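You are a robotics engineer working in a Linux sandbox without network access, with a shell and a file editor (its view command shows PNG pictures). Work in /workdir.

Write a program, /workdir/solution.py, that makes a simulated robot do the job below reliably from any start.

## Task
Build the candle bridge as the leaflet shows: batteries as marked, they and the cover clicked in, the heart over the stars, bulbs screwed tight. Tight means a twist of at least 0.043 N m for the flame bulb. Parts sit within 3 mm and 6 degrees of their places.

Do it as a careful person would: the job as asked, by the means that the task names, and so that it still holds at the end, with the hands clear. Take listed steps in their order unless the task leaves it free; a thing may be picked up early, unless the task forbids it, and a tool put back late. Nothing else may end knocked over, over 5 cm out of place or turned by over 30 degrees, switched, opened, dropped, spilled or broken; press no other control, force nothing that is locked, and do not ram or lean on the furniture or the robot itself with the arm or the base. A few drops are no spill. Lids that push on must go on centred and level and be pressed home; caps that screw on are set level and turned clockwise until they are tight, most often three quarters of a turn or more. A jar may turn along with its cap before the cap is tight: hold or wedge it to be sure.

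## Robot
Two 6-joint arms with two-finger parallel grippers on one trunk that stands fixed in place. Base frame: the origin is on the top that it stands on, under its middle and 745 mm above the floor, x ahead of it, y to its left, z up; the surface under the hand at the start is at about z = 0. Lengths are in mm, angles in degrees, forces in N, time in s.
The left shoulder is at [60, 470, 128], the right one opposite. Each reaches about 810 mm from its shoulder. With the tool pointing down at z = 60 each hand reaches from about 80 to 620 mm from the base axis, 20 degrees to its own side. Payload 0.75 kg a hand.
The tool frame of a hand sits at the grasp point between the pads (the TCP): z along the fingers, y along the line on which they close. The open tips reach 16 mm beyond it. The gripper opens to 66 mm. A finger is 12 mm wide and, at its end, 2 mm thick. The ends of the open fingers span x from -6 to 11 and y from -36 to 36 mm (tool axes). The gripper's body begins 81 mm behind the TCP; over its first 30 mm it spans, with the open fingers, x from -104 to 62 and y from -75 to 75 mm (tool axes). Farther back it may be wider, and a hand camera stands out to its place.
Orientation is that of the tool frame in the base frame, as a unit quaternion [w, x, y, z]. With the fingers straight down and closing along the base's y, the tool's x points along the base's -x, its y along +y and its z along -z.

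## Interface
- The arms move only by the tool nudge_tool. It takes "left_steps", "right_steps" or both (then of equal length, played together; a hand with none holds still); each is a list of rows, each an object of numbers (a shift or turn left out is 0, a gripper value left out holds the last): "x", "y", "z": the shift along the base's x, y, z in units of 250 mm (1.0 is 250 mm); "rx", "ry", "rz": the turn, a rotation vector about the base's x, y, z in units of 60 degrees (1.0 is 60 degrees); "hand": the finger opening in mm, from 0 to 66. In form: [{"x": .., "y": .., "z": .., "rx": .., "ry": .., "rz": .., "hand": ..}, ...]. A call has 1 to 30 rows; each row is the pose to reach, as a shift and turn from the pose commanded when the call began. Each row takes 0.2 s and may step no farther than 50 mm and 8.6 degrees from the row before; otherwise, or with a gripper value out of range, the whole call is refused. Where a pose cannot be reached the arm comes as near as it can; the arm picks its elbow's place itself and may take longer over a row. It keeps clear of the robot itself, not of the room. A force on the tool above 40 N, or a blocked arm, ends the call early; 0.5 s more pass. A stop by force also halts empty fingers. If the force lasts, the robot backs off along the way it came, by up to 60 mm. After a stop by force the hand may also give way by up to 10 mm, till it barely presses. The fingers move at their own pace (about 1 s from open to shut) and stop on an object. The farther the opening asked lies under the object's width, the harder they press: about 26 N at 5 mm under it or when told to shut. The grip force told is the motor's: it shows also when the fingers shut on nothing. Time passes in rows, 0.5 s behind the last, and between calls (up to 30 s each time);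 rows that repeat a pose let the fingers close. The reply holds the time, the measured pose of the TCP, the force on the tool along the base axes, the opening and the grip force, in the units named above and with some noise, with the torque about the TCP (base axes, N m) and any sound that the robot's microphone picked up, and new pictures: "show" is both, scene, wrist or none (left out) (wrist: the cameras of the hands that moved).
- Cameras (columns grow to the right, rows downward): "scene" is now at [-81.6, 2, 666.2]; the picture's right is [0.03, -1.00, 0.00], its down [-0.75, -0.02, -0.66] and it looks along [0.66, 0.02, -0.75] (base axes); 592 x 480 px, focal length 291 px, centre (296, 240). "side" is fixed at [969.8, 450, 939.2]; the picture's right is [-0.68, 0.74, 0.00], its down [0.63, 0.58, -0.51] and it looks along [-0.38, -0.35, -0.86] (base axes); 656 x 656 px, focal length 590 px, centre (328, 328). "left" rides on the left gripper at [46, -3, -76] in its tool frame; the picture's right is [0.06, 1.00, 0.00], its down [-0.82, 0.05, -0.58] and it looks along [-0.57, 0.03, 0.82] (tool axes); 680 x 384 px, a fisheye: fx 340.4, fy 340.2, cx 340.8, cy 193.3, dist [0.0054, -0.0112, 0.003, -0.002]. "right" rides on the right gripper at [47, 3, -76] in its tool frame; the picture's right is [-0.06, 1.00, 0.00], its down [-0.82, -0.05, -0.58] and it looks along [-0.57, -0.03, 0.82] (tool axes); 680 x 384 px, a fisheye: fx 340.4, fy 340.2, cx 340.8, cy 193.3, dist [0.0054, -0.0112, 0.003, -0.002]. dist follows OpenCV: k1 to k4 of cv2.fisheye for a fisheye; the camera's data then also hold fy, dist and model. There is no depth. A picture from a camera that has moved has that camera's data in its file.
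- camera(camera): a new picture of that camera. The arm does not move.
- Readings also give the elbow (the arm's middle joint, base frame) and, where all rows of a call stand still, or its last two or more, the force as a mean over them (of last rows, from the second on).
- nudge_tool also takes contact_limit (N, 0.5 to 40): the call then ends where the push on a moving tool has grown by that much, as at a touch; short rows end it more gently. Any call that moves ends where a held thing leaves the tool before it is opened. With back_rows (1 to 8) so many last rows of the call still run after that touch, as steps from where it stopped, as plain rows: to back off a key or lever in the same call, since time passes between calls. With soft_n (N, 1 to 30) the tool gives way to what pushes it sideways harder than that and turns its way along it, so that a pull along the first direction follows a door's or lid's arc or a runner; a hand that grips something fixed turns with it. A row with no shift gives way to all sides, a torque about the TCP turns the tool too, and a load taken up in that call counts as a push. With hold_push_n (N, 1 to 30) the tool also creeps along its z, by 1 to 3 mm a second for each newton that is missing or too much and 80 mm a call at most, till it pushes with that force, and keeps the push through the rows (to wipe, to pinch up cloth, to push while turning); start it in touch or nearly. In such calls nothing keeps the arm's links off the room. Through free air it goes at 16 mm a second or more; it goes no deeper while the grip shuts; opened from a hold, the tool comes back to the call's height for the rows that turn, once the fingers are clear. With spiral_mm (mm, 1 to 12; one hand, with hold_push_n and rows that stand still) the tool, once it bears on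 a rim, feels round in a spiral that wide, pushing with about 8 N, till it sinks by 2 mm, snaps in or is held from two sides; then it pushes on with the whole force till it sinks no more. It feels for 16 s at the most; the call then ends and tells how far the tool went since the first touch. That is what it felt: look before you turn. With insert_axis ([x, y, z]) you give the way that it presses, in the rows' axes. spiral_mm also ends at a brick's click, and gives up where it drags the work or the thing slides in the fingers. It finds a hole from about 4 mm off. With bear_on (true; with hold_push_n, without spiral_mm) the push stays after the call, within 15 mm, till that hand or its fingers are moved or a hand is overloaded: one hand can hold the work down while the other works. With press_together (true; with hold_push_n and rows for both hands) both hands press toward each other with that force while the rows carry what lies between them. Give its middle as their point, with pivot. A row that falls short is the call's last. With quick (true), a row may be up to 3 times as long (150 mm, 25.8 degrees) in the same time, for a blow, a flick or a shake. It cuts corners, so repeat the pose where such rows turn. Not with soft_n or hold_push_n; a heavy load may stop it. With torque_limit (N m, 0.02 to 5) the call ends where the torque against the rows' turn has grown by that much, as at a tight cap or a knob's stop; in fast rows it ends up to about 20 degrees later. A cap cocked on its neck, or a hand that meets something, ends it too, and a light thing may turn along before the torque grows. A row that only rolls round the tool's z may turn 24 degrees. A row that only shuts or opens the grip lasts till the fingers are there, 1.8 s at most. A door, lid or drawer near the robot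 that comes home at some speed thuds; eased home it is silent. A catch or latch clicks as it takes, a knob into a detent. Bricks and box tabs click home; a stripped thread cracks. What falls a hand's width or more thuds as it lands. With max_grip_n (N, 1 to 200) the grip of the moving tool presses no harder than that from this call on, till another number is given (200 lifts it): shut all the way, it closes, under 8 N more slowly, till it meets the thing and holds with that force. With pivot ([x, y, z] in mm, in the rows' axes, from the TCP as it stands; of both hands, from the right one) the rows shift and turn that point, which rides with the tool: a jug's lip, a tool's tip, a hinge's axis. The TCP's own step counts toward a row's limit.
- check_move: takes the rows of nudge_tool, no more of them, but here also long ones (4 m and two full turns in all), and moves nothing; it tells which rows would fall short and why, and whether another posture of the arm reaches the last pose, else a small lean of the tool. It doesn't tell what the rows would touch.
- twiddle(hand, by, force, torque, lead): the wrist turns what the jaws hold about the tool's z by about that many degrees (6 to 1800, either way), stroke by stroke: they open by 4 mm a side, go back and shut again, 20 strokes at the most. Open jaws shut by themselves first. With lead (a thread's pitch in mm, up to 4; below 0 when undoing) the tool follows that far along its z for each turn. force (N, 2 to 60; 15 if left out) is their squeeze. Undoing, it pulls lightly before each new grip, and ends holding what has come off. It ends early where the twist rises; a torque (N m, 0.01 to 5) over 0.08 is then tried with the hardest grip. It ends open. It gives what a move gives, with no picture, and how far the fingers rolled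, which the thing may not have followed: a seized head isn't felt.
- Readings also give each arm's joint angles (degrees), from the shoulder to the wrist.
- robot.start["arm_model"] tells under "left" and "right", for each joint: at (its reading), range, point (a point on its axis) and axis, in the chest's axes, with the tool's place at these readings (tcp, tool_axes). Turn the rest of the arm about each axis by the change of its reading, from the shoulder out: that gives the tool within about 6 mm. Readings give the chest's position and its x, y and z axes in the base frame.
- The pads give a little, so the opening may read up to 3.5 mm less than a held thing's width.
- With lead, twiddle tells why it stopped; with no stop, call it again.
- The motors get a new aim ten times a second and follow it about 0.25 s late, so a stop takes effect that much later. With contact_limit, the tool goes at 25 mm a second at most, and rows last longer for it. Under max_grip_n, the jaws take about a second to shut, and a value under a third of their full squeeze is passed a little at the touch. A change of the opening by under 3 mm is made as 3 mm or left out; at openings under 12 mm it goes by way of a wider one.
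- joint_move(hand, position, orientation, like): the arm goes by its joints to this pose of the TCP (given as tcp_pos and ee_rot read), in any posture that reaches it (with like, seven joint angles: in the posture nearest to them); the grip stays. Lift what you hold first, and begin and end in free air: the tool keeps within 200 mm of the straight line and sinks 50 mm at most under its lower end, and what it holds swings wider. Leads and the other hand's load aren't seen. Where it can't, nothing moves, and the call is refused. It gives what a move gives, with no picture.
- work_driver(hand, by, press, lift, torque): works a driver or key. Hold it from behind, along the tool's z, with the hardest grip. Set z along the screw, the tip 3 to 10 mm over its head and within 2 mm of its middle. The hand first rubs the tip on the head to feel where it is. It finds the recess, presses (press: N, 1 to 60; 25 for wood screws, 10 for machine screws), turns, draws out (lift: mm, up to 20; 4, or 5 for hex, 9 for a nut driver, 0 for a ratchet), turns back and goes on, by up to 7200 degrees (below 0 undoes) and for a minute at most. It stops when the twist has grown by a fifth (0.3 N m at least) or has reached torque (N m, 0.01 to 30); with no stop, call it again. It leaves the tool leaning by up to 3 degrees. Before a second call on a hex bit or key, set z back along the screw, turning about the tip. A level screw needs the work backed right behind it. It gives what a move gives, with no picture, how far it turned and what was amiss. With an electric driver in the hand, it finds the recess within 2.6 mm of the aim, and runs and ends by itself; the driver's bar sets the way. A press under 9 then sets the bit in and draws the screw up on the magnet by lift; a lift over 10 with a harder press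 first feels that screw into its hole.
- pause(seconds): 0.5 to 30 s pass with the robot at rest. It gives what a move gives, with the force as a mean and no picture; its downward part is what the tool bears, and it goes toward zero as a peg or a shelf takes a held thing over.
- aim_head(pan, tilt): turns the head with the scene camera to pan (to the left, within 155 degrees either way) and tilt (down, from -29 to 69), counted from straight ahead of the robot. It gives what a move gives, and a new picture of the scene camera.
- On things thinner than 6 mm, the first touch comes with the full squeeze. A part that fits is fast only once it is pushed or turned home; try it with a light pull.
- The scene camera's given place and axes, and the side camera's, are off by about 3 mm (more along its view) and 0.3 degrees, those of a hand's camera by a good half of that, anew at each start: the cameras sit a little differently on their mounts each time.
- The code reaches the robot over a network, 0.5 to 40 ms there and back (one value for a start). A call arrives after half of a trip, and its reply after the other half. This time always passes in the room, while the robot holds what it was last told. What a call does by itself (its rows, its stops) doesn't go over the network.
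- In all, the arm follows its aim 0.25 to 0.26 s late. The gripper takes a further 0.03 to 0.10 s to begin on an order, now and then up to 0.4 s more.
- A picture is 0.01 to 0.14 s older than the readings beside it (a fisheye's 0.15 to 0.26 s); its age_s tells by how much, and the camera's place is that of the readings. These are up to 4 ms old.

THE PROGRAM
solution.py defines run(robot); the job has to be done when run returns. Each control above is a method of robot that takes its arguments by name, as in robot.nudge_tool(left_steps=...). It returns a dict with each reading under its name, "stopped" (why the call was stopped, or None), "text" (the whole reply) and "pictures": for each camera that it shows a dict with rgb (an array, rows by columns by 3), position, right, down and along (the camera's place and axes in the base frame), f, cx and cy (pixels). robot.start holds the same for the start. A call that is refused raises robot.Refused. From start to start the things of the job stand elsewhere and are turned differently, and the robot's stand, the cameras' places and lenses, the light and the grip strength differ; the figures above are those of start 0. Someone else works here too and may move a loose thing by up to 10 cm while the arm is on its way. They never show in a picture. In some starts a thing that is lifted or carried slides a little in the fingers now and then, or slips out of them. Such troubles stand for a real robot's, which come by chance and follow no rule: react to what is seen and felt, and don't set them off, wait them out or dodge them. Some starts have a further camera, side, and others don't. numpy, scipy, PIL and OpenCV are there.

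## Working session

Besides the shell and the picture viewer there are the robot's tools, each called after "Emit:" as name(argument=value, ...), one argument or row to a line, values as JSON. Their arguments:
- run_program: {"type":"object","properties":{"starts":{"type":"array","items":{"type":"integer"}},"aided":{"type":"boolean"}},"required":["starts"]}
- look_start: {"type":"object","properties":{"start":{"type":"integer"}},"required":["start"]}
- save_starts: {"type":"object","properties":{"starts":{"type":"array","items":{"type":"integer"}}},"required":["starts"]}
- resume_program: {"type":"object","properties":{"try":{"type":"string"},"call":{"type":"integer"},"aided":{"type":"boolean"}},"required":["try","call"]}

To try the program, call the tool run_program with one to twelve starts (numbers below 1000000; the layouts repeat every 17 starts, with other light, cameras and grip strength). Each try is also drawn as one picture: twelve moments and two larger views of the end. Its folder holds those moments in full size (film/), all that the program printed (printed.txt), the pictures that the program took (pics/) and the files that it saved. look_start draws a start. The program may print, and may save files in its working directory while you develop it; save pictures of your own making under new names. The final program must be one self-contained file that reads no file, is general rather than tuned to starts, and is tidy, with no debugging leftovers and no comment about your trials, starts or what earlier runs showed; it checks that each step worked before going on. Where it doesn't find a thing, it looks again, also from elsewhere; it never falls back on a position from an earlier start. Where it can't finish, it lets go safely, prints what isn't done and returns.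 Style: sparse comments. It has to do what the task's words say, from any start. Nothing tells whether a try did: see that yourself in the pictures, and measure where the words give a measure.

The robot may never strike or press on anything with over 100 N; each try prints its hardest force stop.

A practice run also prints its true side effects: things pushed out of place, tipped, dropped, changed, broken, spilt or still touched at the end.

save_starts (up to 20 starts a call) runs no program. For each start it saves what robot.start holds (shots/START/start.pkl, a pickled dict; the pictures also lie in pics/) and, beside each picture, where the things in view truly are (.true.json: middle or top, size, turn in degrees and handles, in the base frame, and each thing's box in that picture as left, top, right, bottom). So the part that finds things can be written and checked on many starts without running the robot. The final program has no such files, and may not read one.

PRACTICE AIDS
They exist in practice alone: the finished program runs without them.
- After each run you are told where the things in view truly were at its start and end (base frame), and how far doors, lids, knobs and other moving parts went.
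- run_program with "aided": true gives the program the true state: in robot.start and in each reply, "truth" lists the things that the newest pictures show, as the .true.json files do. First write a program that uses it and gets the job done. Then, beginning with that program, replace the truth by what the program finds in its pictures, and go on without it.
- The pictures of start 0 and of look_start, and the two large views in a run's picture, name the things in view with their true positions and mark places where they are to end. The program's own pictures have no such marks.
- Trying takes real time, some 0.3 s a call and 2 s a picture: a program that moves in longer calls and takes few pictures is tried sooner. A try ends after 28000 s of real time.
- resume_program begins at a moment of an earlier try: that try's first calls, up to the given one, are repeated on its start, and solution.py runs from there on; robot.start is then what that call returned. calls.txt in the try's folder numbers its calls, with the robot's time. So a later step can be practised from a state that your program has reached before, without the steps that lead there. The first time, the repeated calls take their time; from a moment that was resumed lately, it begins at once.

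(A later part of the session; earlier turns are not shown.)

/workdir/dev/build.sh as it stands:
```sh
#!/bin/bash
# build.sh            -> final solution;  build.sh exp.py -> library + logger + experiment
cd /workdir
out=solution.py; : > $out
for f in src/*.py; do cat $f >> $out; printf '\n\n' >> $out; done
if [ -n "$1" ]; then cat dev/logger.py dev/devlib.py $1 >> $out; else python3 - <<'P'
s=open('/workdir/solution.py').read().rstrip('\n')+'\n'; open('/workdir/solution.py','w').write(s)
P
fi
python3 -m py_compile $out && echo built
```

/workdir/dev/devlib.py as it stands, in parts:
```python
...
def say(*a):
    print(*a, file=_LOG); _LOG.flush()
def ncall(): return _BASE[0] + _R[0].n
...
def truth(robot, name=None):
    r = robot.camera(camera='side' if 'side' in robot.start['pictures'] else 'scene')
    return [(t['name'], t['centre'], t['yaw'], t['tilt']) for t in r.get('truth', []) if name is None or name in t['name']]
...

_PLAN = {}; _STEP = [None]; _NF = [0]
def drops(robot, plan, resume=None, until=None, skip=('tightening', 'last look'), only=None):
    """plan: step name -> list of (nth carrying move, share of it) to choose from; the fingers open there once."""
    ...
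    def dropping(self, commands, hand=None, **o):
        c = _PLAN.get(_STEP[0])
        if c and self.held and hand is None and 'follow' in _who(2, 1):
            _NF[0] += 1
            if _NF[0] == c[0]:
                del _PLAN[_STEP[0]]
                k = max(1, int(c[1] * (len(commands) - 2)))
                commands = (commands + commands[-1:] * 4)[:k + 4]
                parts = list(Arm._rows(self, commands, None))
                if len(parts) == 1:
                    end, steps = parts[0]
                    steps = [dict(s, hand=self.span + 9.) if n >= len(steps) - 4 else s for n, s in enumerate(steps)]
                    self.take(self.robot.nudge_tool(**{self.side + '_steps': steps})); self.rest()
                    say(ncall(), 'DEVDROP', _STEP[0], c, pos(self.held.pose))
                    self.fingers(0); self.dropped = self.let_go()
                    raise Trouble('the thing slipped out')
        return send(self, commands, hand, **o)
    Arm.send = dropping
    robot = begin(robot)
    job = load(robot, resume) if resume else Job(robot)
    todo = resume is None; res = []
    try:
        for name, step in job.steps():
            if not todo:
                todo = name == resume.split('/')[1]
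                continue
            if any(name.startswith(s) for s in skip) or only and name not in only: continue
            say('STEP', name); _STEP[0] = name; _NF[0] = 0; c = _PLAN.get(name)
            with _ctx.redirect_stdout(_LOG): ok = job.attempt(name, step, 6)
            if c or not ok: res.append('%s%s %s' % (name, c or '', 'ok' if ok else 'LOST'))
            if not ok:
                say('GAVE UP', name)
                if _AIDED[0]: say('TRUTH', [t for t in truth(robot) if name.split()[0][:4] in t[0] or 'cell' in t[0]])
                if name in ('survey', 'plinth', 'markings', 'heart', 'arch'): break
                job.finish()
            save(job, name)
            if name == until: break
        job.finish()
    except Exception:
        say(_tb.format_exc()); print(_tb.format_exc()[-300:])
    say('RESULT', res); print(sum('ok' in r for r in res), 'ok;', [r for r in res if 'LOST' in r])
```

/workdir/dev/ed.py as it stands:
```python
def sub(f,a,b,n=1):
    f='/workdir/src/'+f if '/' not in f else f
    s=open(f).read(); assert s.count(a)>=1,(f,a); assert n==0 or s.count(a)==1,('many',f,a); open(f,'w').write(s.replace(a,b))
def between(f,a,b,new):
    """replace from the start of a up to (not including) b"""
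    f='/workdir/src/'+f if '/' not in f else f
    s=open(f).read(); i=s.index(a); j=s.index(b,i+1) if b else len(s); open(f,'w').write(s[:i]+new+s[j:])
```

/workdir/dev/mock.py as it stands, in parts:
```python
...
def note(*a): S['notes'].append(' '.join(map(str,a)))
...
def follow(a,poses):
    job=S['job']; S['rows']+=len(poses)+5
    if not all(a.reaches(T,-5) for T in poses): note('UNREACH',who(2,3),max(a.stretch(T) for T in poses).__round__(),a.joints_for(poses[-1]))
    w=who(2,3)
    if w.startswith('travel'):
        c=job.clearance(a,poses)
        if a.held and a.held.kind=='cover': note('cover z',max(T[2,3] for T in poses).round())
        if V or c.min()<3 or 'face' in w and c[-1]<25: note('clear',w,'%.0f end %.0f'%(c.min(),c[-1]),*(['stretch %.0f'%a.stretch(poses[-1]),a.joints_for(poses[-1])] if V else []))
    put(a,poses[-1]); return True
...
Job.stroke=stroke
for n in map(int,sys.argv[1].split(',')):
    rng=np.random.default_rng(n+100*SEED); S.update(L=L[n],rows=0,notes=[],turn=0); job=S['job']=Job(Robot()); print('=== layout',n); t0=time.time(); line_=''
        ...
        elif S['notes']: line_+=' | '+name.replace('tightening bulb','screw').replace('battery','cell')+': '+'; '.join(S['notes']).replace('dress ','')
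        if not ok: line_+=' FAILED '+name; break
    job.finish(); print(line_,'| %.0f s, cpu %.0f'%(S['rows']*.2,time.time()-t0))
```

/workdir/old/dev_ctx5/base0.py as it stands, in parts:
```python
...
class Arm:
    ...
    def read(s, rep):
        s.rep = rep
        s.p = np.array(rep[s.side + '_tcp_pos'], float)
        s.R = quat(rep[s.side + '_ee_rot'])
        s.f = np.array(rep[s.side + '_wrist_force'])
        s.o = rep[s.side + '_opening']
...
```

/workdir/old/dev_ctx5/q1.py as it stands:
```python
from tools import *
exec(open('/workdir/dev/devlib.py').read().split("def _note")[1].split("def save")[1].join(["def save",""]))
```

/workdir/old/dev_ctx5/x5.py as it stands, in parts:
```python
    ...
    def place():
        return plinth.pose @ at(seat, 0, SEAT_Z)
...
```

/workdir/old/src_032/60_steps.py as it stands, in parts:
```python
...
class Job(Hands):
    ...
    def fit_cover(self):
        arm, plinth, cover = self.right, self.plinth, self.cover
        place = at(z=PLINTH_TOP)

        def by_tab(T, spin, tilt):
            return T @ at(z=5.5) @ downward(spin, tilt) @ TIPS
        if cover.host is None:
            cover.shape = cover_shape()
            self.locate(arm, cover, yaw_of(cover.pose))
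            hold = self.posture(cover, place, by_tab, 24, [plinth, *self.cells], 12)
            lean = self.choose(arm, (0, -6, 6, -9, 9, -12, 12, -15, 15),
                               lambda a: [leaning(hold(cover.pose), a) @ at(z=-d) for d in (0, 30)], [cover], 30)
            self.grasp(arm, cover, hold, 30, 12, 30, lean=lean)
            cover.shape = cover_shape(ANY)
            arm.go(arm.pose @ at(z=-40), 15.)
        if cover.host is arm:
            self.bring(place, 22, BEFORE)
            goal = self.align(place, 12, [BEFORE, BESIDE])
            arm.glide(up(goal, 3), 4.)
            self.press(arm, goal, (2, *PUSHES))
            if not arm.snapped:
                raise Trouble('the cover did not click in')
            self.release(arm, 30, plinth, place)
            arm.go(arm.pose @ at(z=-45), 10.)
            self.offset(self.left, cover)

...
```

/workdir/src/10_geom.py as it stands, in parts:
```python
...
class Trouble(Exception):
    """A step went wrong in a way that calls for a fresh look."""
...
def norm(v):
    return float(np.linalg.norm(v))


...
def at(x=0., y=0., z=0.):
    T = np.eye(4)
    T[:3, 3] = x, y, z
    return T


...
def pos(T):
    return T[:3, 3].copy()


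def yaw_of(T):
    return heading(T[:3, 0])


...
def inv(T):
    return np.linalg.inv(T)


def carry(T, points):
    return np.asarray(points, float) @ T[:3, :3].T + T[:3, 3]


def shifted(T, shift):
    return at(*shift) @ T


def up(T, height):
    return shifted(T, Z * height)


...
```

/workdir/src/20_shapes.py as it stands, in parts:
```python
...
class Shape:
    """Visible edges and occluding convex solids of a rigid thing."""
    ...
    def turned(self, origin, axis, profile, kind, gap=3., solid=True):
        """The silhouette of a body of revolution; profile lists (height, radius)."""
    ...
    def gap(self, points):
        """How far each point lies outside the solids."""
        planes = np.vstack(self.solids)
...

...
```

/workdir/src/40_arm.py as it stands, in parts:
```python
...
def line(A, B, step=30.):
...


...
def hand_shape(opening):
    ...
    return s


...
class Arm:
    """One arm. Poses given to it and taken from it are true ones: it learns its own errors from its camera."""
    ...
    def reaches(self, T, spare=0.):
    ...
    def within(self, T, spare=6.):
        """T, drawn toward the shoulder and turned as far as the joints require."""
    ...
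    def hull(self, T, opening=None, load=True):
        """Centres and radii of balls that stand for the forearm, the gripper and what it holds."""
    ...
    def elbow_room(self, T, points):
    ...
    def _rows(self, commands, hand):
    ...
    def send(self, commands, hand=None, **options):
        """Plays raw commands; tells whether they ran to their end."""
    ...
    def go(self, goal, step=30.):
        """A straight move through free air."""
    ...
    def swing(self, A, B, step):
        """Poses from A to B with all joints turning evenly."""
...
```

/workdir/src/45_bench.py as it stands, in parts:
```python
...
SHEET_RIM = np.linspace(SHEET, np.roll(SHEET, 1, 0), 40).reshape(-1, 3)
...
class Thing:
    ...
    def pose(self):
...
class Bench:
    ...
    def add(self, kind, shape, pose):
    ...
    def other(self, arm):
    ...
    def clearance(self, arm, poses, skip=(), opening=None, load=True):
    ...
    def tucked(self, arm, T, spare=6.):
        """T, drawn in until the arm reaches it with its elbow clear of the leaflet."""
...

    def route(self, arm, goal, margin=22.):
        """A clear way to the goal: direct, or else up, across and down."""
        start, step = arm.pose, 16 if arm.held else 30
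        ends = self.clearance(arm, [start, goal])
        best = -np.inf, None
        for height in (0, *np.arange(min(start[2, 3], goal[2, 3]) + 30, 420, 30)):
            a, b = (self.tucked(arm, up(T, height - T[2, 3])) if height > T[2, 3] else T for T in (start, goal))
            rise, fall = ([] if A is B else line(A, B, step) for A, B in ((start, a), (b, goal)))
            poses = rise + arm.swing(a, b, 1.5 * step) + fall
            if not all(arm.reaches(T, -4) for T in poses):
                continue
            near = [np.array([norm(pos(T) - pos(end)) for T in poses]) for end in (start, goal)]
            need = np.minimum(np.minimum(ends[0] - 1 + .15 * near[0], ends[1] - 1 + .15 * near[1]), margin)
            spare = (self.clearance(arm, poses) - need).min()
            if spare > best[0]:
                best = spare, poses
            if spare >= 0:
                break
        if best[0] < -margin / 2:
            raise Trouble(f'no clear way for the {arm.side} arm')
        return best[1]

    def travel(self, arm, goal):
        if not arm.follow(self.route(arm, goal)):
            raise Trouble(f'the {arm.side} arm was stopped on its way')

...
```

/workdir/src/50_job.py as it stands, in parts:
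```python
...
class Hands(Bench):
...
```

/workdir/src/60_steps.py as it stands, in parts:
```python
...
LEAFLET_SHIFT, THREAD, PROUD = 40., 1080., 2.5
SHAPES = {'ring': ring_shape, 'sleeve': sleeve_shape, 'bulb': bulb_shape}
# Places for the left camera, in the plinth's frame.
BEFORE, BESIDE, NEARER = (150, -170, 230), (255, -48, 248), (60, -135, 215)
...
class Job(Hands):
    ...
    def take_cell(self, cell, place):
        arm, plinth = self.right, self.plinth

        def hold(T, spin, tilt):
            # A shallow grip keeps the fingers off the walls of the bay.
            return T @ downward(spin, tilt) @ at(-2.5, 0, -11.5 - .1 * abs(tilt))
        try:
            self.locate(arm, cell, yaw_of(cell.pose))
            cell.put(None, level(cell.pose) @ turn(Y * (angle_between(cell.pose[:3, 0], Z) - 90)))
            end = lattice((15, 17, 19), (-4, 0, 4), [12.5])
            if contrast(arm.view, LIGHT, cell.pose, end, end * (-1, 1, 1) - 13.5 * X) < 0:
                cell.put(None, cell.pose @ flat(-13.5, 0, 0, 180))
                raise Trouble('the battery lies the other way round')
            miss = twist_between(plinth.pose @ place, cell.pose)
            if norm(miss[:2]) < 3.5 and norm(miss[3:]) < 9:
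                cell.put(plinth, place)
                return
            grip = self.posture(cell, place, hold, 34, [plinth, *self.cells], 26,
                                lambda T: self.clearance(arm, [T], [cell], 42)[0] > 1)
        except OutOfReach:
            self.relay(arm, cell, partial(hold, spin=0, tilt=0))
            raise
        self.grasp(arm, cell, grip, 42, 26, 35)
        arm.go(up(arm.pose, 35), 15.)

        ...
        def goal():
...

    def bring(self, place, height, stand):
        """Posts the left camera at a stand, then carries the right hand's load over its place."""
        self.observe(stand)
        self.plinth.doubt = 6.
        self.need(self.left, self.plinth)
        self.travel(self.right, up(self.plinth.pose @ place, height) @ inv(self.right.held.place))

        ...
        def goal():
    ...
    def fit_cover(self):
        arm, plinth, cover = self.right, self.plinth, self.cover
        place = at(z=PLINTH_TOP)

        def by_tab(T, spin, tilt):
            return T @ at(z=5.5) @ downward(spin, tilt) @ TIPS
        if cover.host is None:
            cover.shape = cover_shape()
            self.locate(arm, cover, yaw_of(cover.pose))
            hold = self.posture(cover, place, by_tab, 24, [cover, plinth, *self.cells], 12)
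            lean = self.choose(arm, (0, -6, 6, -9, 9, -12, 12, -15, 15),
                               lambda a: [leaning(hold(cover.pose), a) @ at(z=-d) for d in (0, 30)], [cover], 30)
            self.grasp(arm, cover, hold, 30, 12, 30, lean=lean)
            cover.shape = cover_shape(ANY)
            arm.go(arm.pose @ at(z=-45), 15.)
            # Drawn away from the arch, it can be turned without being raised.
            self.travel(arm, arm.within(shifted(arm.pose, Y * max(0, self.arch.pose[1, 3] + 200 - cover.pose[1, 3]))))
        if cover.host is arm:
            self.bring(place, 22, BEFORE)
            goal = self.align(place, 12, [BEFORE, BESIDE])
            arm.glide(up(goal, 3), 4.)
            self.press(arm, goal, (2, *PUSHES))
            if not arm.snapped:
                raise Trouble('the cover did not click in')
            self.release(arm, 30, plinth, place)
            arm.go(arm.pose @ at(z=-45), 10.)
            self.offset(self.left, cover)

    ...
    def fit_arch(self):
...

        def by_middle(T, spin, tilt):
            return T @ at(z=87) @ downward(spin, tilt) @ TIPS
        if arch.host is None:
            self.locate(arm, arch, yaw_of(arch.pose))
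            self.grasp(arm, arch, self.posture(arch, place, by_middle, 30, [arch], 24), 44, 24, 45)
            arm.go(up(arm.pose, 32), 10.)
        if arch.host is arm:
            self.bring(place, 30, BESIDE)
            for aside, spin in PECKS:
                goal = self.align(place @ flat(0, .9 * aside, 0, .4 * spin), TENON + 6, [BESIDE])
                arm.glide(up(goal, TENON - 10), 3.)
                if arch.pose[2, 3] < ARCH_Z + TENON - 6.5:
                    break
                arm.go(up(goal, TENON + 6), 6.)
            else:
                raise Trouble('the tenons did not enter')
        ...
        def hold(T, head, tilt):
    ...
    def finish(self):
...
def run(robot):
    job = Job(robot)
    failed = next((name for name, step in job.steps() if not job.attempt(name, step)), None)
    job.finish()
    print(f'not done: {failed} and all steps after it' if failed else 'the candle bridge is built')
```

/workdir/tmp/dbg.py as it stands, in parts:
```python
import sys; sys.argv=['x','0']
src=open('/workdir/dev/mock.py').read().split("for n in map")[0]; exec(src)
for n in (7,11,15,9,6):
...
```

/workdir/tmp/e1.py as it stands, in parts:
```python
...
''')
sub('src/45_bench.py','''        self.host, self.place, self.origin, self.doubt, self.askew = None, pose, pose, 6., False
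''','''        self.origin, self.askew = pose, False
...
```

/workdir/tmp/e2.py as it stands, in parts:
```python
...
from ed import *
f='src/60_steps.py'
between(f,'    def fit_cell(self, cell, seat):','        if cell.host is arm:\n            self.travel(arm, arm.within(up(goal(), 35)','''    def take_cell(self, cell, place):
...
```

```bash
cd /workdir; cat > tmp/t5.py <<'E'
import sys; sys.argv=['mock','2,4,16','-q']
src=open('/workdir/dev/mock.py').read()
head,tail=src.split("for n in map(int")
exec(head)
def blame(job,arm,T,skip=(),opening=None):
    pts,rad=arm.hull(T,opening); out=[]
    for t in job.things:
        if t is arm.held or t in skip: continue
        g=Shape().add(t.shape,t.pose,edges=False).gap(pts)-rad; out.append((round(g.min()),t.kind,int(g.argmin())))
    o=job.other(arm); g=Shape().add(hand_shape(o.opening),o.pose).gap(pts)-rad; out.append((round(g.min()),'other',int(g.argmin())))
    out.append((round(arm.elbow_room(T,carry(job.leaflet.pose,SHEET_RIM))),'elbow',0))
    return sorted(out)[:2]
_route=Bench.route
def route(j,arm,goal,margin=22.):
    if arm.held and arm.held.kind=='cover':
        print('route',pos(arm.pose),pos(goal))
        for T in arm.swing(arm.pose,goal,60): print('   ',pos(T),round(yaw_of(T)),arm.reaches(T,-4),blame(j,arm,T))
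    return _route(j,arm,goal,margin)
Bench.route=route
_relay=Hands.relay
def relay(j,arm,thing,hold):
    for t in (20,24,28,32): 
        T=hold(thing.pose,tilt=t); print('relay',t,arm.reaches(T,4),arm.reaches(T@at(z=-45),4),blame(j,arm,T,[thing],42))
    return _relay(j,arm,thing,hold)
Hands.relay=relay
exec("for n in map(int"+tail.replace("if not ok: line_+=","if name=='cover': break\n        if not ok: line_+="))
E
python3 tmp/t5.py | cut -c1-150
```

```text
=== layout 2
relay 20 True True [(0, 'arch', 4), (19, 'right tray', 471)]
relay 24 True True [(1, 'arch', 4), (19, 'right tray', 471)]
relay 28 True True [(-1, 'arch', 4), (18, 'right tray', 471)]
relay 32 True True [(-3, 'arch', 4), (17, 'right tray', 471)]
battery 3: the right arm finds no posture for it
route [ 483. -250.   74.] [ 471. -144.   74.]
    [ 484. -245.   74.] 0 True [(28, 'arch', 187), (68, 'right tray', 532)]
    [ 485. -233.   74.] 0 True [(36, 'arch', 203), (67, 'right tray', 532)]
    [ 485. -215.   75.] 0 True [(53, 'arch', 203), (62, 'right tray', 532)]
    [ 484. -195.   75.] 0 True [(43, 'right tray', 532), (59, 'plinth', 537)]
    [ 480. -176.   75.] 0 True [(28, 'right tray', 532), (40, 'plinth', 537)]
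    [ 476. -160.   74.] 0 True [(24, 'plinth', 537), (28, 'right tray', 532)]
    [ 472. -148.   74.] 0 True [(16, 'plinth', 537), (27, 'right tray', 532)]
    [ 471. -144.   74.] 0 True [(14, 'plinth', 537), (27, 'right tray', 532)]
route [ 471. -144.   74.] [324.  54.  87.]
    [ 471. -143.   74.] 0 True [(14, 'plinth', 537), (27, 'right tray', 532)]
    [ 470. -141.   74.] -1 True [(13, 'plinth', 537), (27, 'right tray', 536)]
    [ 468. -138.   74.] -3 True [(13, 'plinth', 537), (26, 'right tray', 536)]
    [ 466. -133.   74.] -5 True [(12, 'plinth', 537), (25, 'right tray', 536)]
    [ 463. -127.   73.] -7 True [(11, 'plinth', 537), (23, 'right tray', 536)]
    [ 460. -120.   73.] -10 True [(10, 'plinth', 537), (33, 'right tray', 538)]
    [ 456. -112.   73.] -13 True [(9, 'plinth', 537), (31, 'right tray', 538)]
    [ 452. -104.   73.] -16 True [(1, 'plinth', 538), (29, 'right tray', 538)]
    [447. -95.  74.] -20 True [(-1, 'plinth', 538), (27, 'right tray', 538)]
    [441. -85.  74.] -24 True [(-3, 'plinth', 538), (33, 'battery', 536)]
    [435. -75.  74.] -28 True [(-4, 'plinth', 538), (31, 'battery', 539)]
    [429. -65.  74.] -33 True [(-6, 'plinth', 538), (13, 'battery', 539)]
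    [422. -54.  75.] -37 True [(3, 'battery', 538), (4, 'plinth', 537)]
    [414. -44.  75.] -42 True [(2, 'battery', 538), (3, 'plinth', 537)]
    [407. -33.  76.] -47 True [(2, 'battery', 538), (3, 'plinth', 537)]
    [399. -23.  77.] -51 True [(2, 'plinth', 537), (4, 'battery', 538)]
    [391. -13.  78.] -56 True [(2, 'plinth', 537), (6, 'battery', 538)]
    [383.  -4.  79.] -60 True [(2, 'plinth', 536), (9, 'battery', 538)]
    [374.   5.  80.] -65 True [(1, 'plinth', 536), (13, 'battery', 538)]
    [367.  14.  81.] -69 True [(3, 'plinth', 536), (16, 'battery', 538)]
    [359.  22.  82.] -73 True [(6, 'plinth', 536), (20, 'battery', 538)]
    [352.  29.  83.] -77 True [(7, 'plinth', 538), (20, 'elbow', 0)]
    [345.  35.  83.] -80 True [(10, 'plinth', 538), (18, 'elbow', 0)]
    [339.  41.  84.] -83 True [(12, 'plinth', 538), (16, 'elbow', 0)]
    [334.  45.  85.] -86 True [(14, 'plinth', 538), (15, 'elbow', 0)]
    [330.  49.  86.] -88 True [(13, 'elbow', 0), (16, 'plinth', 538)]
    [326.  52.  86.] -89 True [(13, 'elbow', 0), (17, 'plinth', 538)]
    [324.  54.  87.] -90 True [(14, 'elbow', 0), (18, 'plinth', 538)]
    [324.  54.  87.] -90 True [(13, 'elbow', 0), (18, 'plinth', 536)]
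 | plinth: draw_p (6, 0); carry_ 6 | cell 1: postur [0, 0] | cell 2: postur [0, 10] | cell 3: relay [0, 0, 10, -12]; postur [0, 28] | cover: postur [0
=== layout 4
route [ 489. -266.   74.] [ 481. -155.   74.]
    [ 490. -261.   74.] 3 True [(29, 'arch', 187), (67, 'right tray', 532)]
    [ 492. -248.   75.] 3 True [(36, 'arch', 203), (65, 'right tray', 532)]
    [ 493. -229.   75.] 2 True [(54, 'arch', 203), (61, 'right tray', 532)]
    [ 492. -209.   75.] 2 True [(41, 'right tray', 532), (71, 'plinth', 537)]
    [ 490. -188.   75.] 2 True [(29, 'right tray', 532), (51, 'plinth', 537)]
    [ 486. -171.   75.] 3 True [(28, 'right tray', 532), (37, 'plinth', 537)]
    [ 483. -160.   74.] 3 True [(27, 'right tray', 532), (33, 'plinth', 537)]
    [ 481. -155.   74.] 3 True [(27, 'right tray', 532), (32, 'plinth', 537)]
route [ 481. -155.   74.] [325.  52.  87.]
    [ 481. -155.   74.] 2 True [(27, 'right tray', 532), (31, 'plinth', 537)]
    [ 480. -153.   74.] 2 True [(27, 'right tray', 536), (31, 'plinth', 537)]
    [ 479. -149.   74.] 0 True [(26, 'right tray', 536), (30, 'plinth', 537)]
    [ 477. -145.   74.] -1 True [(25, 'right tray', 536), (28, 'plinth', 537)]
    [ 474. -139.   74.] -4 True [(26, 'right tray', 536), (27, 'plinth', 537)]
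    [ 471. -133.   73.] -6 True [(25, 'plinth', 537), (33, 'right tray', 532)]
    [ 468. -126.   73.] -9 True [(23, 'plinth', 537), (32, 'right tray', 538)]
    [ 464. -118.   73.] -12 True [(15, 'plinth', 539), (30, 'right tray', 538)]
    [ 459. -109.   74.] -16 True [(7, 'plinth', 539), (27, 'right tray', 538)]
    [ 454. -100.   74.] -20 True [(2, 'plinth', 538), (34, 'right tray', 539)]
    [448. -90.  74.] -24 True [(-4, 'plinth', 538), (39, 'right tray', 546)]
    [442. -80.  74.] -28 True [(-6, 'plinth', 538), (33, 'battery', 539)]
    [436. -70.  74.] -33 True [(-7, 'plinth', 538), (16, 'battery', 538)]
    [429. -60.  75.] -37 True [(8, 'plinth', 538), (9, 'battery', 538)]
    [421. -49.  75.] -42 True [(5, 'battery', 538), (11, 'plinth', 537)]
    [414. -39.  76.] -46 True [(2, 'battery', 538), (9, 'plinth', 537)]
    [406. -29.  77.] -51 True [(6, 'battery', 538), (7, 'battery', 538)]
    [398. -19.  78.] -56 True [(3, 'battery', 538), (7, 'plinth', 537)]
    [390. -10.  78.] -60 True [(6, 'battery', 538), (6, 'plinth', 537)]
    [382.  -1.  79.] -65 True [(5, 'plinth', 536), (8, 'battery', 538)]
    [374.   7.  80.] -69 True [(4, 'plinth', 536), (12, 'battery', 538)]
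    [366.  15.  81.] -73 True [(4, 'plinth', 536), (16, 'battery', 538)]
    [358.  22.  82.] -77 True [(7, 'plinth', 536), (19, 'battery', 538)]
    [351.  29.  83.] -80 True [(8, 'plinth', 538), (23, 'battery', 538)]
    [345.  35.  84.] -83 True [(10, 'plinth', 538), (26, 'battery', 538)]
    [339.  40.  85.] -86 True [(12, 'plinth', 538), (26, 'battery', 534)]
    [334.  44.  85.] -89 True [(14, 'plinth', 538), (28, 'battery', 534)]
    [330.  47.  86.] -90 True [(16, 'plinth', 538), (28, 'elbow', 0)]
    [327.  50.  86.] -92 True [(17, 'plinth', 538), (28, 'elbow', 0)]
    [325.  51.  87.] -93 True [(18, 'plinth', 538), (28, 'elbow', 0)]
    [325.  52.  87.] -93 True [(18, 'plinth', 536), (28, 'elbow', 0)]
 | plinth: draw_p (18, 0); carry_ 10 | cell 1: postur [0, 0] | cell 2: postur [0, 8] | cell 3: postur [0, 20] | cover: postur [0, 10]; fit_co -12; cov
=== layout 16
route [ 472. -254.   74.] [ 472. -138.   74.]
    [ 473. -250.   74.] 0 True [(28, 'arch', 191), (70, 'right tray', 532)]
    [ 475. -239.   75.] 0 True [(38, 'arch', 203), (68, 'right tray', 532)]
    [ 478. -222.   76.] 0 True [(50, 'arch', 203), (65, 'right tray', 532)]
    [ 479. -204.   76.] 0 True [(49, 'right tray', 532), (62, 'plinth', 537)]
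    [ 479. -184.   76.] 0 True [(30, 'right tray', 532), (43, 'plinth', 537)]
    [ 478. -166.   76.] 0 True [(29, 'right tray', 532), (32, 'plinth', 536)]
    [ 475. -151.   75.] 0 True [(29, 'right tray', 532), (30, 'plinth', 536)]
    [ 473. -141.   74.] 0 True [(27, 'plinth', 536), (28, 'right tray', 532)]
    [ 472. -138.   74.] 0 True [(26, 'plinth', 536), (28, 'right tray', 532)]
route [ 472. -138.   74.] [306.  48.  87.]
    [ 471. -137.   74.] 0 True [(26, 'plinth', 536), (28, 'right tray', 532)]
    [ 470. -135.   74.] -1 True [(26, 'plinth', 536), (27, 'right tray', 536)]
    [ 468. -131.   74.] -2 True [(25, 'plinth', 537), (27, 'right tray', 536)]
    [ 465. -126.   74.] -4 True [(24, 'plinth', 537), (26, 'right tray', 536)]
    [ 461. -120.   74.] -7 True [(22, 'plinth', 537), (32, 'right tray', 532)]
    [ 457. -113.   75.] -10 True [(14, 'plinth', 539), (34, 'right tray', 532)]
    [ 452. -105.   75.] -13 True [(5, 'plinth', 538), (33, 'right tray', 538)]
    [447. -96.  75.] -16 True [(4, 'plinth', 538), (32, 'right tray', 538)]
    [440. -87.  75.] -20 True [(2, 'plinth', 538), (32, 'right tray', 538)]
    [433. -77.  76.] -25 True [(1, 'plinth', 538), (33, 'battery', 539)]
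    [426. -67.  76.] -29 True [(0, 'plinth', 538), (17, 'battery', 538)]
    [418. -57.  77.] -34 True [(9, 'plinth', 538), (12, 'battery', 538)]
    [410. -47.  77.] -38 True [(9, 'battery', 538), (11, 'plinth', 537)]
    [401. -37.  78.] -43 True [(8, 'battery', 538), (10, 'plinth', 537)]
    [392. -27.  78.] -48 True [(7, 'battery', 538), (8, 'plinth', 537)]
    [382. -17.  79.] -52 True [(7, 'plinth', 537), (9, 'battery', 538)]
    [373.  -8.  80.] -57 True [(6, 'plinth', 536), (11, 'battery', 538)]
    [364.   1.  81.] -62 True [(5, 'plinth', 536), (14, 'battery', 538)]
    [355.   9.  82.] -66 True [(6, 'plinth', 536), (16, 'battery', 538)]
    [346.  16.  83.] -70 True [(8, 'plinth', 536), (20, 'battery', 538)]
    [338.  23.  83.] -74 True [(9, 'plinth', 538), (23, 'battery', 538)]
    [330.  29.  84.] -77 True [(11, 'plinth', 538), (21, 'elbow', 0)]
    [323.  35.  85.] -80 True [(13, 'plinth', 538), (20, 'elbow', 0)]
    [317.  39.  85.] -83 True [(15, 'plinth', 538), (17, 'elbow', 0)]
    [313.  43.  86.] -85 True [(16, 'plinth', 538), (17, 'elbow', 0)]
    [309.  45.  86.] -87 True [(15, 'elbow', 0), (17, 'plinth', 538)]
    [307.  47.  87.] -87 True [(14, 'elbow', 0), (18, 'plinth', 538)]
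    [306.  48.  87.] -88 True [(14, 'elbow', 0), (18, 'plinth', 536)]
 | plinth: carry_ 14 | cell 1: postur [0, 0] | cell 2: postur [0, 4] | cell 3: postur [0, 22] | cover: postur [0, 6]; fit_co -12; cover z 76.0; cover 
```

```bash
cd /workdir; cat > tmp/e3.py <<'E'
import sys; sys.path.insert(0,'/workdir/dev')
from ed import *
sub('60_steps.py',"lambda T: self.clearance(arm, [T], [cell], 42)[0] > 1)","lambda T: not cell.askew or self.clearance(arm, [T], [cell], 42)[0] > 1)")
sub('45_bench.py','''            if spare > best[0]:
                best = spare, poses
''','''            if spare - height / 100 > best[0]:
                best = spare - height / 100, poses
''')
sub('45_bench.py',"if best[0] < -margin / 2:","if best[0] < -margin / 2 - 2:")
E
python3 tmp/e3.py; (python3 dev/mock.py 2,9,0,6 -q > tmp/o1 2>&1 & python3 dev/mock.py 4,11,16,8 -q > tmp/o2 2>&1; wait); cat tmp/o1 tmp/o2 | grep -o -E "=== layout [0-9]+|cover z [0-9]+|relay|clear [^;|]*|FAILED.*|UNREACH[^;|]*|^[a-z].*|cpu.*" | tr '\n' ' ' | sed 's/===/\n===/g'
```

```text
=== layout 2 cover z 75 cover z 224 cpu 73 
=== layout 9 clear travel<face<read_plinth 18 end 20  cover z 74 cover z 223 cpu 82 
=== layout 0 cover z 76 cover z 284 cpu 77 
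=== layout 6 cover z 73 cover z 193 cpu 71 
=== layout 4 cover z 75 cover z 374 cpu 73 
=== layout 11 clear travel<face<read_plinth 7 end 7  cover z 75 cover z 283 cpu 100 
=== layout 16 cover z 76 cover z 344 cpu 69 
=== layout 8 cover z 75 cover z 344 cpu 66 
```

```bash
cd /workdir; cat > tmp/t5.py <<'E'
import sys; sys.argv=['mock','4,2','-q']
src=open('/workdir/dev/mock.py').read()
head,tail=src.split("for n in map(int")
exec(head)
def blame(job,arm,T,skip=(),opening=None):
    pts,rad=arm.hull(T,opening); out=[]
    for t in job.things:
        if t is arm.held or t in skip: continue
        g=Shape().add(t.shape,t.pose,edges=False).gap(pts)-rad; out.append((round(g.min()),t.kind,int(g.argmin())))
    o=job.other(arm); g=Shape().add(hand_shape(o.opening),o.pose).gap(pts)-rad; out.append((round(g.min()),'other',int(g.argmin())))
    out.append((round(arm.elbow_room(T,carry(job.leaflet.pose,SHEET_RIM))),'elbow',0))
    return sorted(out)[:2]
_route=Bench.route
def route(self,arm,goal,margin=22.):
    if arm.held and arm.held.kind=='cover' and goal[1,3]>0:
        start,step=arm.pose,30; ends=self.clearance(arm,[start,goal]); print('ends',ends)
        for height in (0,*np.arange(min(start[2,3],goal[2,3])+30,420,30)):
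            a,b=(self.tucked(arm,up(T,height-T[2,3])) if height>T[2,3] else T for T in (start,goal))
            rise,fall=([] if A is B else line(A,B,step) for A,B in ((start,a),(b,goal)))
            poses=rise+arm.swing(a,b,1.5*step)+fall
            near=[np.array([norm(pos(T)-pos(end)) for T in poses]) for end in (start,goal)]
            need=np.minimum(np.minimum(ends[0]-1+.15*near[0],ends[1]-1+.15*near[1]),margin)
            s=self.clearance(arm,poses)-need; k=s.argmin()
            print(round(height),all(arm.reaches(T,-4) for T in poses),round(s.min(),1),pos(poses[k]),blame(self,arm,poses[k]))
    return _route(self,arm,goal,margin)
Bench.route=route
exec("for n in map(int"+tail.replace("if not ok: line_+=","if name=='cover': break\n        if not ok: line_+="))
E
python3 tmp/t5.py | cut -c1-130
```

```text
=== layout 4
ends [27. 18.]
0 True -28.8 [436. -70.  74.] [(-7, 'plinth', 538), (16, 'battery', 538)]
104 True -10.3 [426. -63.  99.] [(12, 'plinth', 536), (27, 'battery', 538)]
134 True -12.5 [325.  52. 134.] [(9, 'other', 259), (27, 'elbow', 0)]
164 True -10.3 [321.  45. 164.] [(12, 'other', 261), (28, 'elbow', 0)]
194 True -6.7 [322.  47. 114.] [(15, 'other', 258), (31, 'elbow', 0)]
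224 True -4.2 [319.  41. 130.] [(18, 'other', 259), (35, 'elbow', 0)]
254 True -2.0 [318.  39. 130.] [(20, 'other', 259), (35, 'elbow', 0)]
284 True 1.0 [325.  52.  87.] [(18, 'plinth', 532), (28, 'elbow', 0)]
314 True -0.4 [318.  40. 117.] [(22, 'other', 258), (35, 'elbow', 0)]
344 True -1.1 [318.  40. 113.] [(20, 'other', 258), (35, 'elbow', 0)]
374 True -1.0 [319.  40. 110.] [(20, 'other', 258), (35, 'elbow', 0)]
404 True 1.0 [325.  52.  87.] [(18, 'plinth', 538), (28, 'elbow', 0)]
 | plinth: draw_p (18, 0); carry_ 10 | cell 1: postur [0, 0] | cell 2: postur [0, 8] | cell 3: postur [0, 24] | cover: postur [0, 
=== layout 2
ends [14. 13.]
0 True -27.5 [429. -65.  74.] [(-6, 'plinth', 538), (13, 'battery', 539)]
104 True -9.3 [419. -58.  99.] [(13, 'plinth', 536), (26, 'battery', 538)]
134 True -9.8 [324.  54. 134.] [(9, 'other', 259), (10, 'elbow', 0)]
164 True -8.2 [319.  45. 164.] [(14, 'other', 261), (15, 'elbow', 0)]
194 True -2.2 [318.  44. 140.] [(18, 'elbow', 0), (20, 'other', 259)]
224 True -1.4 [ 469. -145.   79.] [(12, 'plinth', 537), (32, 'right tray', 532)]
254 True -1.2 [ 469. -145.   79.] [(13, 'plinth', 537), (32, 'right tray', 532)]
284 True -1.1 [ 470. -145.   79.] [(13, 'plinth', 537), (32, 'right tray', 532)]
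314 True -1.2 [ 467. -148.   89.] [(14, 'plinth', 536), (42, 'right tray', 536)]
344 True -2.2 [ 467. -147.   87.] [(13, 'plinth', 536), (40, 'right tray', 536)]
374 True -2.1 [ 467. -147.   86.] [(13, 'plinth', 536), (40, 'right tray', 536)]
404 True -2.1 [ 467. -147.   85.] [(13, 'plinth', 536), (38, 'right tray', 536)]
 | plinth: draw_p (6, 0); carry_ 6 | cell 1: postur [0, 0] | cell 2: postur [0, 10] | cell 3: postur [0, 28] | cover: postur [0, 1
```

```bash
cd /workdir; cat > tmp/e3.py <<'E'
import sys; sys.path.insert(0,'/workdir/dev')
from ed import *
sub('45_bench.py','''            if spare - height / 100 > best[0]:
                best = spare - height / 100, poses
''','''            if spare > best[0]:
                best = spare, poses
''')
sub('45_bench.py',"if best[0] < -margin / 2 - 2:","if best[0] < -margin / 2:")
sub('60_steps.py','''            arm.go(arm.pose @ at(z=-45), 15.)
            # Drawn away from the arch, it can be turned without being raised.
            self.travel(arm, arm.within(shifted(arm.pose, Y * max(0, self.arch.pose[1, 3] + 200 - cover.pose[1, 3]))))
''','''            arm.go(arm.pose @ at(z=-40), 15.)
            # Drawn away from the arch, it need not be raised over it to be turned.
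            aside = max(0, self.arch.pose[1, 3] + 200 - cover.pose[1, 3])
            self.travel(arm, self.tucked(arm, shifted(arm.pose, (0, aside, max(0, 125 - arm.pose[2, 3])))))
''')
E
python3 tmp/e3.py; (python3 dev/mock.py 2,9,0,6,1,3 -q > tmp/o1 2>&1 & python3 dev/mock.py 4,11,16,8,12,15 -q > tmp/o2 2>&1; wait); cat tmp/o1 tmp/o2 | grep -o -E "=== layout [0-9]+|cover z [0-9]+|relay|clear [^;|]*|FAILED.*|UNREACH[^;|]*|^[a-z].*|cpu.*" | tr '\n' ' ' | sed 's/===/\n===/g'
```

```text
=== layout 2 cover z 125 cover z 237 cpu 73 
=== layout 9 clear travel<face<read_plinth 20 end 20  cover z 125 cover z 207 cpu 80 
=== layout 0 cover z 125 cover z 327 cpu 70 
=== layout 6 cover z 125 cover z 207 cpu 69 
=== layout 1 cover z 125 cover z 207 cpu 63 
=== layout 3 cover z 125 cover z 419 cpu 69 
=== layout 4 cover z 125 cover z 357 cpu 74 
=== layout 11 clear travel<face<read_plinth 7 end 7  cover z 125 cover z 297 cpu 96 
=== layout 16 cover z 125 cover z 357 cpu 63 
=== layout 8 cover z 125 cover z 357 cpu 71 
=== layout 12 cover z 125 cover z 207 cpu 65 
=== layout 15 clear travel<face<read_plinth 16 end 16  cover z 125 cover z 267 cpu 66 
```

```bash
cd /workdir; sed -i "s/'4,2'/'3,0,4,2,8'/; s/,420,30)):/,220,30)):/" tmp/t5.py; python3 tmp/t5.py | cut -c1-110 | grep -v "^ |"
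```

```text
=== layout 3
ends [51. 18.]
0 True -6.8 [356.  12.  92.] [(15, 'plinth', 538), (27, 'battery', 538)]
117 True -8.5 [316.  49. 117.] [(13, 'other', 258), (24, 'elbow', 0)]
147 True -13.8 [315.  48. 147.] [(8, 'other', 259), (23, 'elbow', 0)]
177 True -9.4 [313.  45. 118.] [(12, 'other', 258), (27, 'elbow', 0)]
207 True -7.9 [311.  39. 134.] [(14, 'other', 259), (30, 'elbow', 0)]
=== layout 0
ends [51. 15.]
0 True -6.7 [365.   8.  93.] [(15, 'plinth', 538), (27, 'battery', 538)]
117 True -5.3 [324.  49. 117.] [(13, 'other', 258), (15, 'elbow', 0)]
147 True -12.7 [322.  46. 137.] [(9, 'other', 259), (15, 'elbow', 0)]
177 True -6.4 [317.  35. 167.] [(16, 'other', 261), (21, 'elbow', 0)]
207 True -5.9 [318.  38. 134.] [(15, 'other', 259), (22, 'elbow', 0)]
=== layout 4
ends [51. 18.]
0 True -8.9 [364.  13.  91.] [(13, 'plinth', 538), (25, 'battery', 538)]
117 True -10.3 [325.  52. 117.] [(11, 'other', 258), (28, 'elbow', 0)]
147 True -10.4 [325.  52. 147.] [(12, 'other', 259), (24, 'elbow', 0)]
177 True -7.6 [323.  48. 118.] [(14, 'other', 258), (30, 'elbow', 0)]
207 True -4.1 [320.  42. 134.] [(18, 'other', 259), (33, 'elbow', 0)]
=== layout 2
ends [51. 13.]
0 True -8.5 [372.   2.  93.] [(14, 'plinth', 538), (25, 'battery', 538)]
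117 True -5.5 [324.  54. 117.] [(11, 'other', 258), (13, 'elbow', 0)]
147 True -9.2 [325.  49. 146.] [(12, 'elbow', 0), (13, 'other', 260)]
177 True -5.4 [319.  45. 145.] [(16, 'other', 260), (17, 'elbow', 0)]
207 True -2.0 [315.  38. 159.] [(20, 'other', 261), (26, 'elbow', 0)]
=== layout 8
ends [51. 18.]
0 True -8.2 [377. -10.  96.] [(14, 'plinth', 536), (23, 'battery', 538)]
117 True -10.3 [305.  64. 117.] [(11, 'other', 258), (20, 'elbow', 0)]
147 True -10.0 [304.  61. 137.] [(12, 'other', 259), (22, 'elbow', 0)]
177 True -6.6 [302.  59. 118.] [(15, 'other', 258), (24, 'elbow', 0)]
207 True -2.8 [300.  53. 134.] [(19, 'other', 259), (27, 'elbow', 0)]
```

```bash
cd /workdir; cat > tmp/e3.py <<'E'
import sys; sys.path.insert(0,'/workdir/dev')
from ed import *
sub('45_bench.py','def route(self, arm, goal, margin=22.):','def route(self, arm, goal, margin):')
sub('45_bench.py','''    def travel(self, arm, goal):
        if not arm.follow(self.route(arm, goal)):''','''    def travel(self, arm, goal, margin=22.):
        if not arm.follow(self.route(arm, goal, margin)):''')
sub('60_steps.py','''        """Posts the left camera at a stand, then carries the right hand's load over its place."""''','''        """Posts the left camera at a stand, then carries the right hand's load low over its place."""''')
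sub('60_steps.py','''height) @ inv(self.right.held.place))''','''height) @ inv(self.right.held.place), 12.)''')
sub('/workdir/dev/mock.py',"if a.held and a.held.kind=='cover': note('cover z',max(T[2,3] for T in poses).round())","if a.held and a.held.kind in('cover','arch','battery'): note(a.held.kind+' z',max(T[2,3] for T in poses).round(),'c',c.min().round())")
E
python3 tmp/e3.py; (python3 dev/mock.py 2,9,0,6,1,3 -q > tmp/o1 2>&1 & python3 dev/mock.py 4,11,16,8,12,15 -q > tmp/o2 2>&1; wait); cat tmp/o1 tmp/o2 | grep -o -E "=== layout [0-9]+|(cover|arch|battery) z [0-9.]+ c [0-9.-]+|relay|clear [^;|]*|FAILED.*|UNREACH[^;|]*|^[a-z].*" | tr '\n' ' ' | sed 's/===/\n===/g; s/\.0//g; s/battery/b/g'
```

```text
=== layout 2 b z 112 c 27 b z 113 c 18 b z 110 c 18 cover z 125 c 27 cover z 125 c 13 arch z 218 c 12 
=== layout 9 clear travel<face<read_plinth 20 end 20  b z 112 c 27 b z 113 c 26 b z 110 c 23 cover z 125 c 28 cover z 125 c 17 arch z 248 c 13 
=== layout 0 b z 112 c 27 b z 113 c 19 b z 111 c 23 cover z 125 c 27 cover z 125 c 15 arch z 218 c 13 
=== layout 6 b z 112 c 26 b z 113 c 26 b z 109 c 18 cover z 125 c 27 cover z 125 c 18 arch z 248 c 13 
=== layout 1 b z 112 c 27 b z 113 c 26 b z 110 c 12 cover z 125 c 29 cover z 125 c 17 arch z 246 c 13 
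=== layout 3 b z 112 c 27 b z 113 c 23 b z 111 c 22 cover z 125 c 26 cover z 125 c 15 arch z 219 c 13 
=== layout 4 b z 112 c 27 b z 113 c 26 b z 111 c 19 cover z 125 c 27 cover z 125 c 13 arch z 217 c 13 
=== layout 11 clear travel<face<read_plinth 7 end 7  b z 112 c 26 b z 113 c 26 b z 110 c 23 cover z 125 c 28 cover z 125 c 14 arch z 218 c 13 
=== layout 16 b z 112 c 27 b z 113 c 11 b z 111 c 24 cover z 125 c 26 cover z 125 c 14 arch z 219 c 13 
=== layout 8 b z 112 c 27 b z 113 c 25 b z 110 c 17 cover z 125 c 26 cover z 125 c 14 arch z 218 c 13 
=== layout 12 b z 112 c 27 b z 113 c 26 b z 110 c 20 cover z 125 c 29 cover z 125 c 17 arch z 248 c 13 
=== layout 15 clear travel<face<read_plinth 16 end 16  b z 112 c 26 b z 113 c 26 b z 110 c 21 cover z 125 c 28 cover z 125 c 14 arch z 248 c 13 
```

```bash
cd /workdir; cat > tmp/e3.py <<'E'
import sys; sys.path.insert(0,'/workdir/dev')
from ed import *
sub('60_steps.py','''load low over its place."""''','''load over its place."""''')
sub('60_steps.py','def bring(self, place, height, stand):','def bring(self, place, height, stand, margin):')
sub('60_steps.py','''height) @ inv(self.right.held.place), 12.)''','''height) @ inv(self.right.held.place), margin)''')
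sub('60_steps.py','self.bring(place, 22, BEFORE)','self.bring(place, 22, BEFORE, 12.)')
sub('60_steps.py','self.bring(place, 30, BESIDE)','self.bring(place, 30, BESIDE, 22.)')
d='/workdir/dev/devlib.py'
sub(d,'''                parts = list(Arm._rows(self, commands, None))
''','''                if len(commands) > 22:
                    send(self, commands[:-16]); commands = commands[-16:]
                parts = list(Arm._rows(self, commands, None))
''')
sub(d,"say(ncall(), 'DEVDROP', _STEP[0], c, pos(self.held.pose))","say(ncall(), 'DEVDROP', _STEP[0], c, pos(self.held.pose)); _DROPPED.append(self.held)")
sub(d,"_PLAN = {};","_DROPPED = []; _PLAN = {};")
sub(d,'''            say('STEP', name); _STEP[0] = name;''','''            if name == 'cover' and any('LOST' in r for r in res): continue
            say('STEP', name); _STEP[0] = name;''')
sub(d,'''    Arm.send = dropping
''','''    Arm.send = dropping
    search = Hands.search; misses = {}
    def searching(self, arm, thing):
        if misses.get(id(thing), 0) >= 1: raise Trouble('(no second search)')
        try: search(self, arm, thing)
        except Trouble:
            misses[id(thing)] = misses.get(id(thing), 0) + 1; raise
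        say(ncall(), 'FOUND', thing.kind, pos(thing.pose), 'x', thing.pose[:3, 0], 'z', thing.pose[:3, 2])
    Hands.search = searching
''')
sub(d,"'ring': ring_shape, 'sleeve': sleeve_shape,","'ring': ring_shape,")
sub(d,"if _AIDED[0]: say('TRUTH', [t for t in truth(robot) if name.split()[0][:4] in t[0] or 'cell' in t[0]])","job.finish()\n                if _AIDED[0]: say('TRUTH', [t for t in truth(robot) if name.split()[0][:4] in t[0]])")
E
python3 tmp/e3.py; cat > tmp/exp.py <<'E'
def run(robot):
    cell = [(1, .8), (2, .2), (2, .4), (2, .6), (2, .8), (3, .9)]
    part = [None, None, None, (1, .8), (2, .15), (2, .35), (2, .55), (2, .75), (2, .95), (4, .9)]
    plan = {'plinth': [None, (2, .5)], 'cover': [(2, .5), (3, .2), (3, .5), (3, .8), (4, .9)]}
    plan.update({'battery %d' % i: cell for i in (1, 2, 3)})
    plan.update({'%s %d' % (k, i): part for k in ('ring', 'sleeve', 'bulb') for i in (1, 3, 5)})
    drops(robot, plan, skip=('tightening', 'last look', 'ring 2', 'ring 4', 'sleeve 2', 'sleeve 4', 'bulb 2', 'bulb 4'))
E
dev/build.sh tmp/exp.py; python3 dev/mock.py 3 -q -f 2>&1 | cut -c1-1500
```

```text
built
=== layout 3
battery 2: the right arm finds no posture for it
battery 3: the right arm finds no posture for it
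sleeve 5: the left arm finds no posture for it
sleeve 1: the left arm finds no posture for it
sleeve 2: the left arm finds no posture for it
sleeve 3: the left arm finds no posture for it
bulb 5: the bulb lies where no hand gets at it
bulb 5: the bulb lies where no hand gets at it
bulb 5: the bulb lies where no hand gets at it
bulb 1: the left arm finds no posture for it
 | plinth: draw_p (4, 0); carry_ 6 | cell 1: FELL [390. -37.]; postur [0, 0]; battery z 112.0 c 12.0 | cell 2: FELL [347.  36.]; relay [0, 0, -10, 12]; battery z 113.0 c 24.0; postur [0, 6]; battery z 113.0 c 23.0 | cell 3: FELL [ 524. -116.]; relay [0, 0, 10, 0]; battery z 78.0 c 22.0; postur [0, 22]; battery z 111.0 c 28.0 | cover: postur [0, 8]; fit_co -12; cover z 125.0 c 26.0; cover z 125.0 c 15.0 | arch: postur [0, 16]; arch z 249.0 c 13.0 | ring 5: easies (-70, 0); take_p 0; thread -70; thread 62 | ring 1: easies (-78, 24); take_p 0; thread -78; thread 22 | ring 4: easies (-70, 0); take_p 0; thread -70; thread 62 | ring 2: easies (-78, 16); take_p 0; thread -78; thread 35 | ring 3: easies (-78, 8); take_p 0; thread -78; thread 62 | sleeve 5: FELL [351. 197.]; easies (-70, 46); easies (-70, 46); relay [180, -36, 0, -12]; easies (-70, 46); take_p 0; thread -70; thread 62 | sleeve 1: FELL [383. 137.]; easies (-22, 46); easies (-22, 46); relay [0, -12, -10, 12]; easies (-22, 46); take_p 0; thread -22; thread 50 | sleeve 4: FELL [385. 278.]; easies (-70, 46); take_p 0; thread -70; thread 62 | sleeve 2: FELL [505. 301.]; easies (-94, 46); easies (-94, 46); relay [0, 0, 0, 0]; easies (-94, 46); take_p 0; thread -94; thread 35 | sleeve 3: FELL [436. 161.]; easies (-78, 46); easies (-78, 46); relay [0, 0, 0, 0]; easies (-78, 46); take_p 0; thread -78; thread 62 | bulb 5: FELL [368. 139.]; easies (-70, 46);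 easies (-70, 46); easies (-70, 46); easies (-70, 46); easies (-70, 46); 
```

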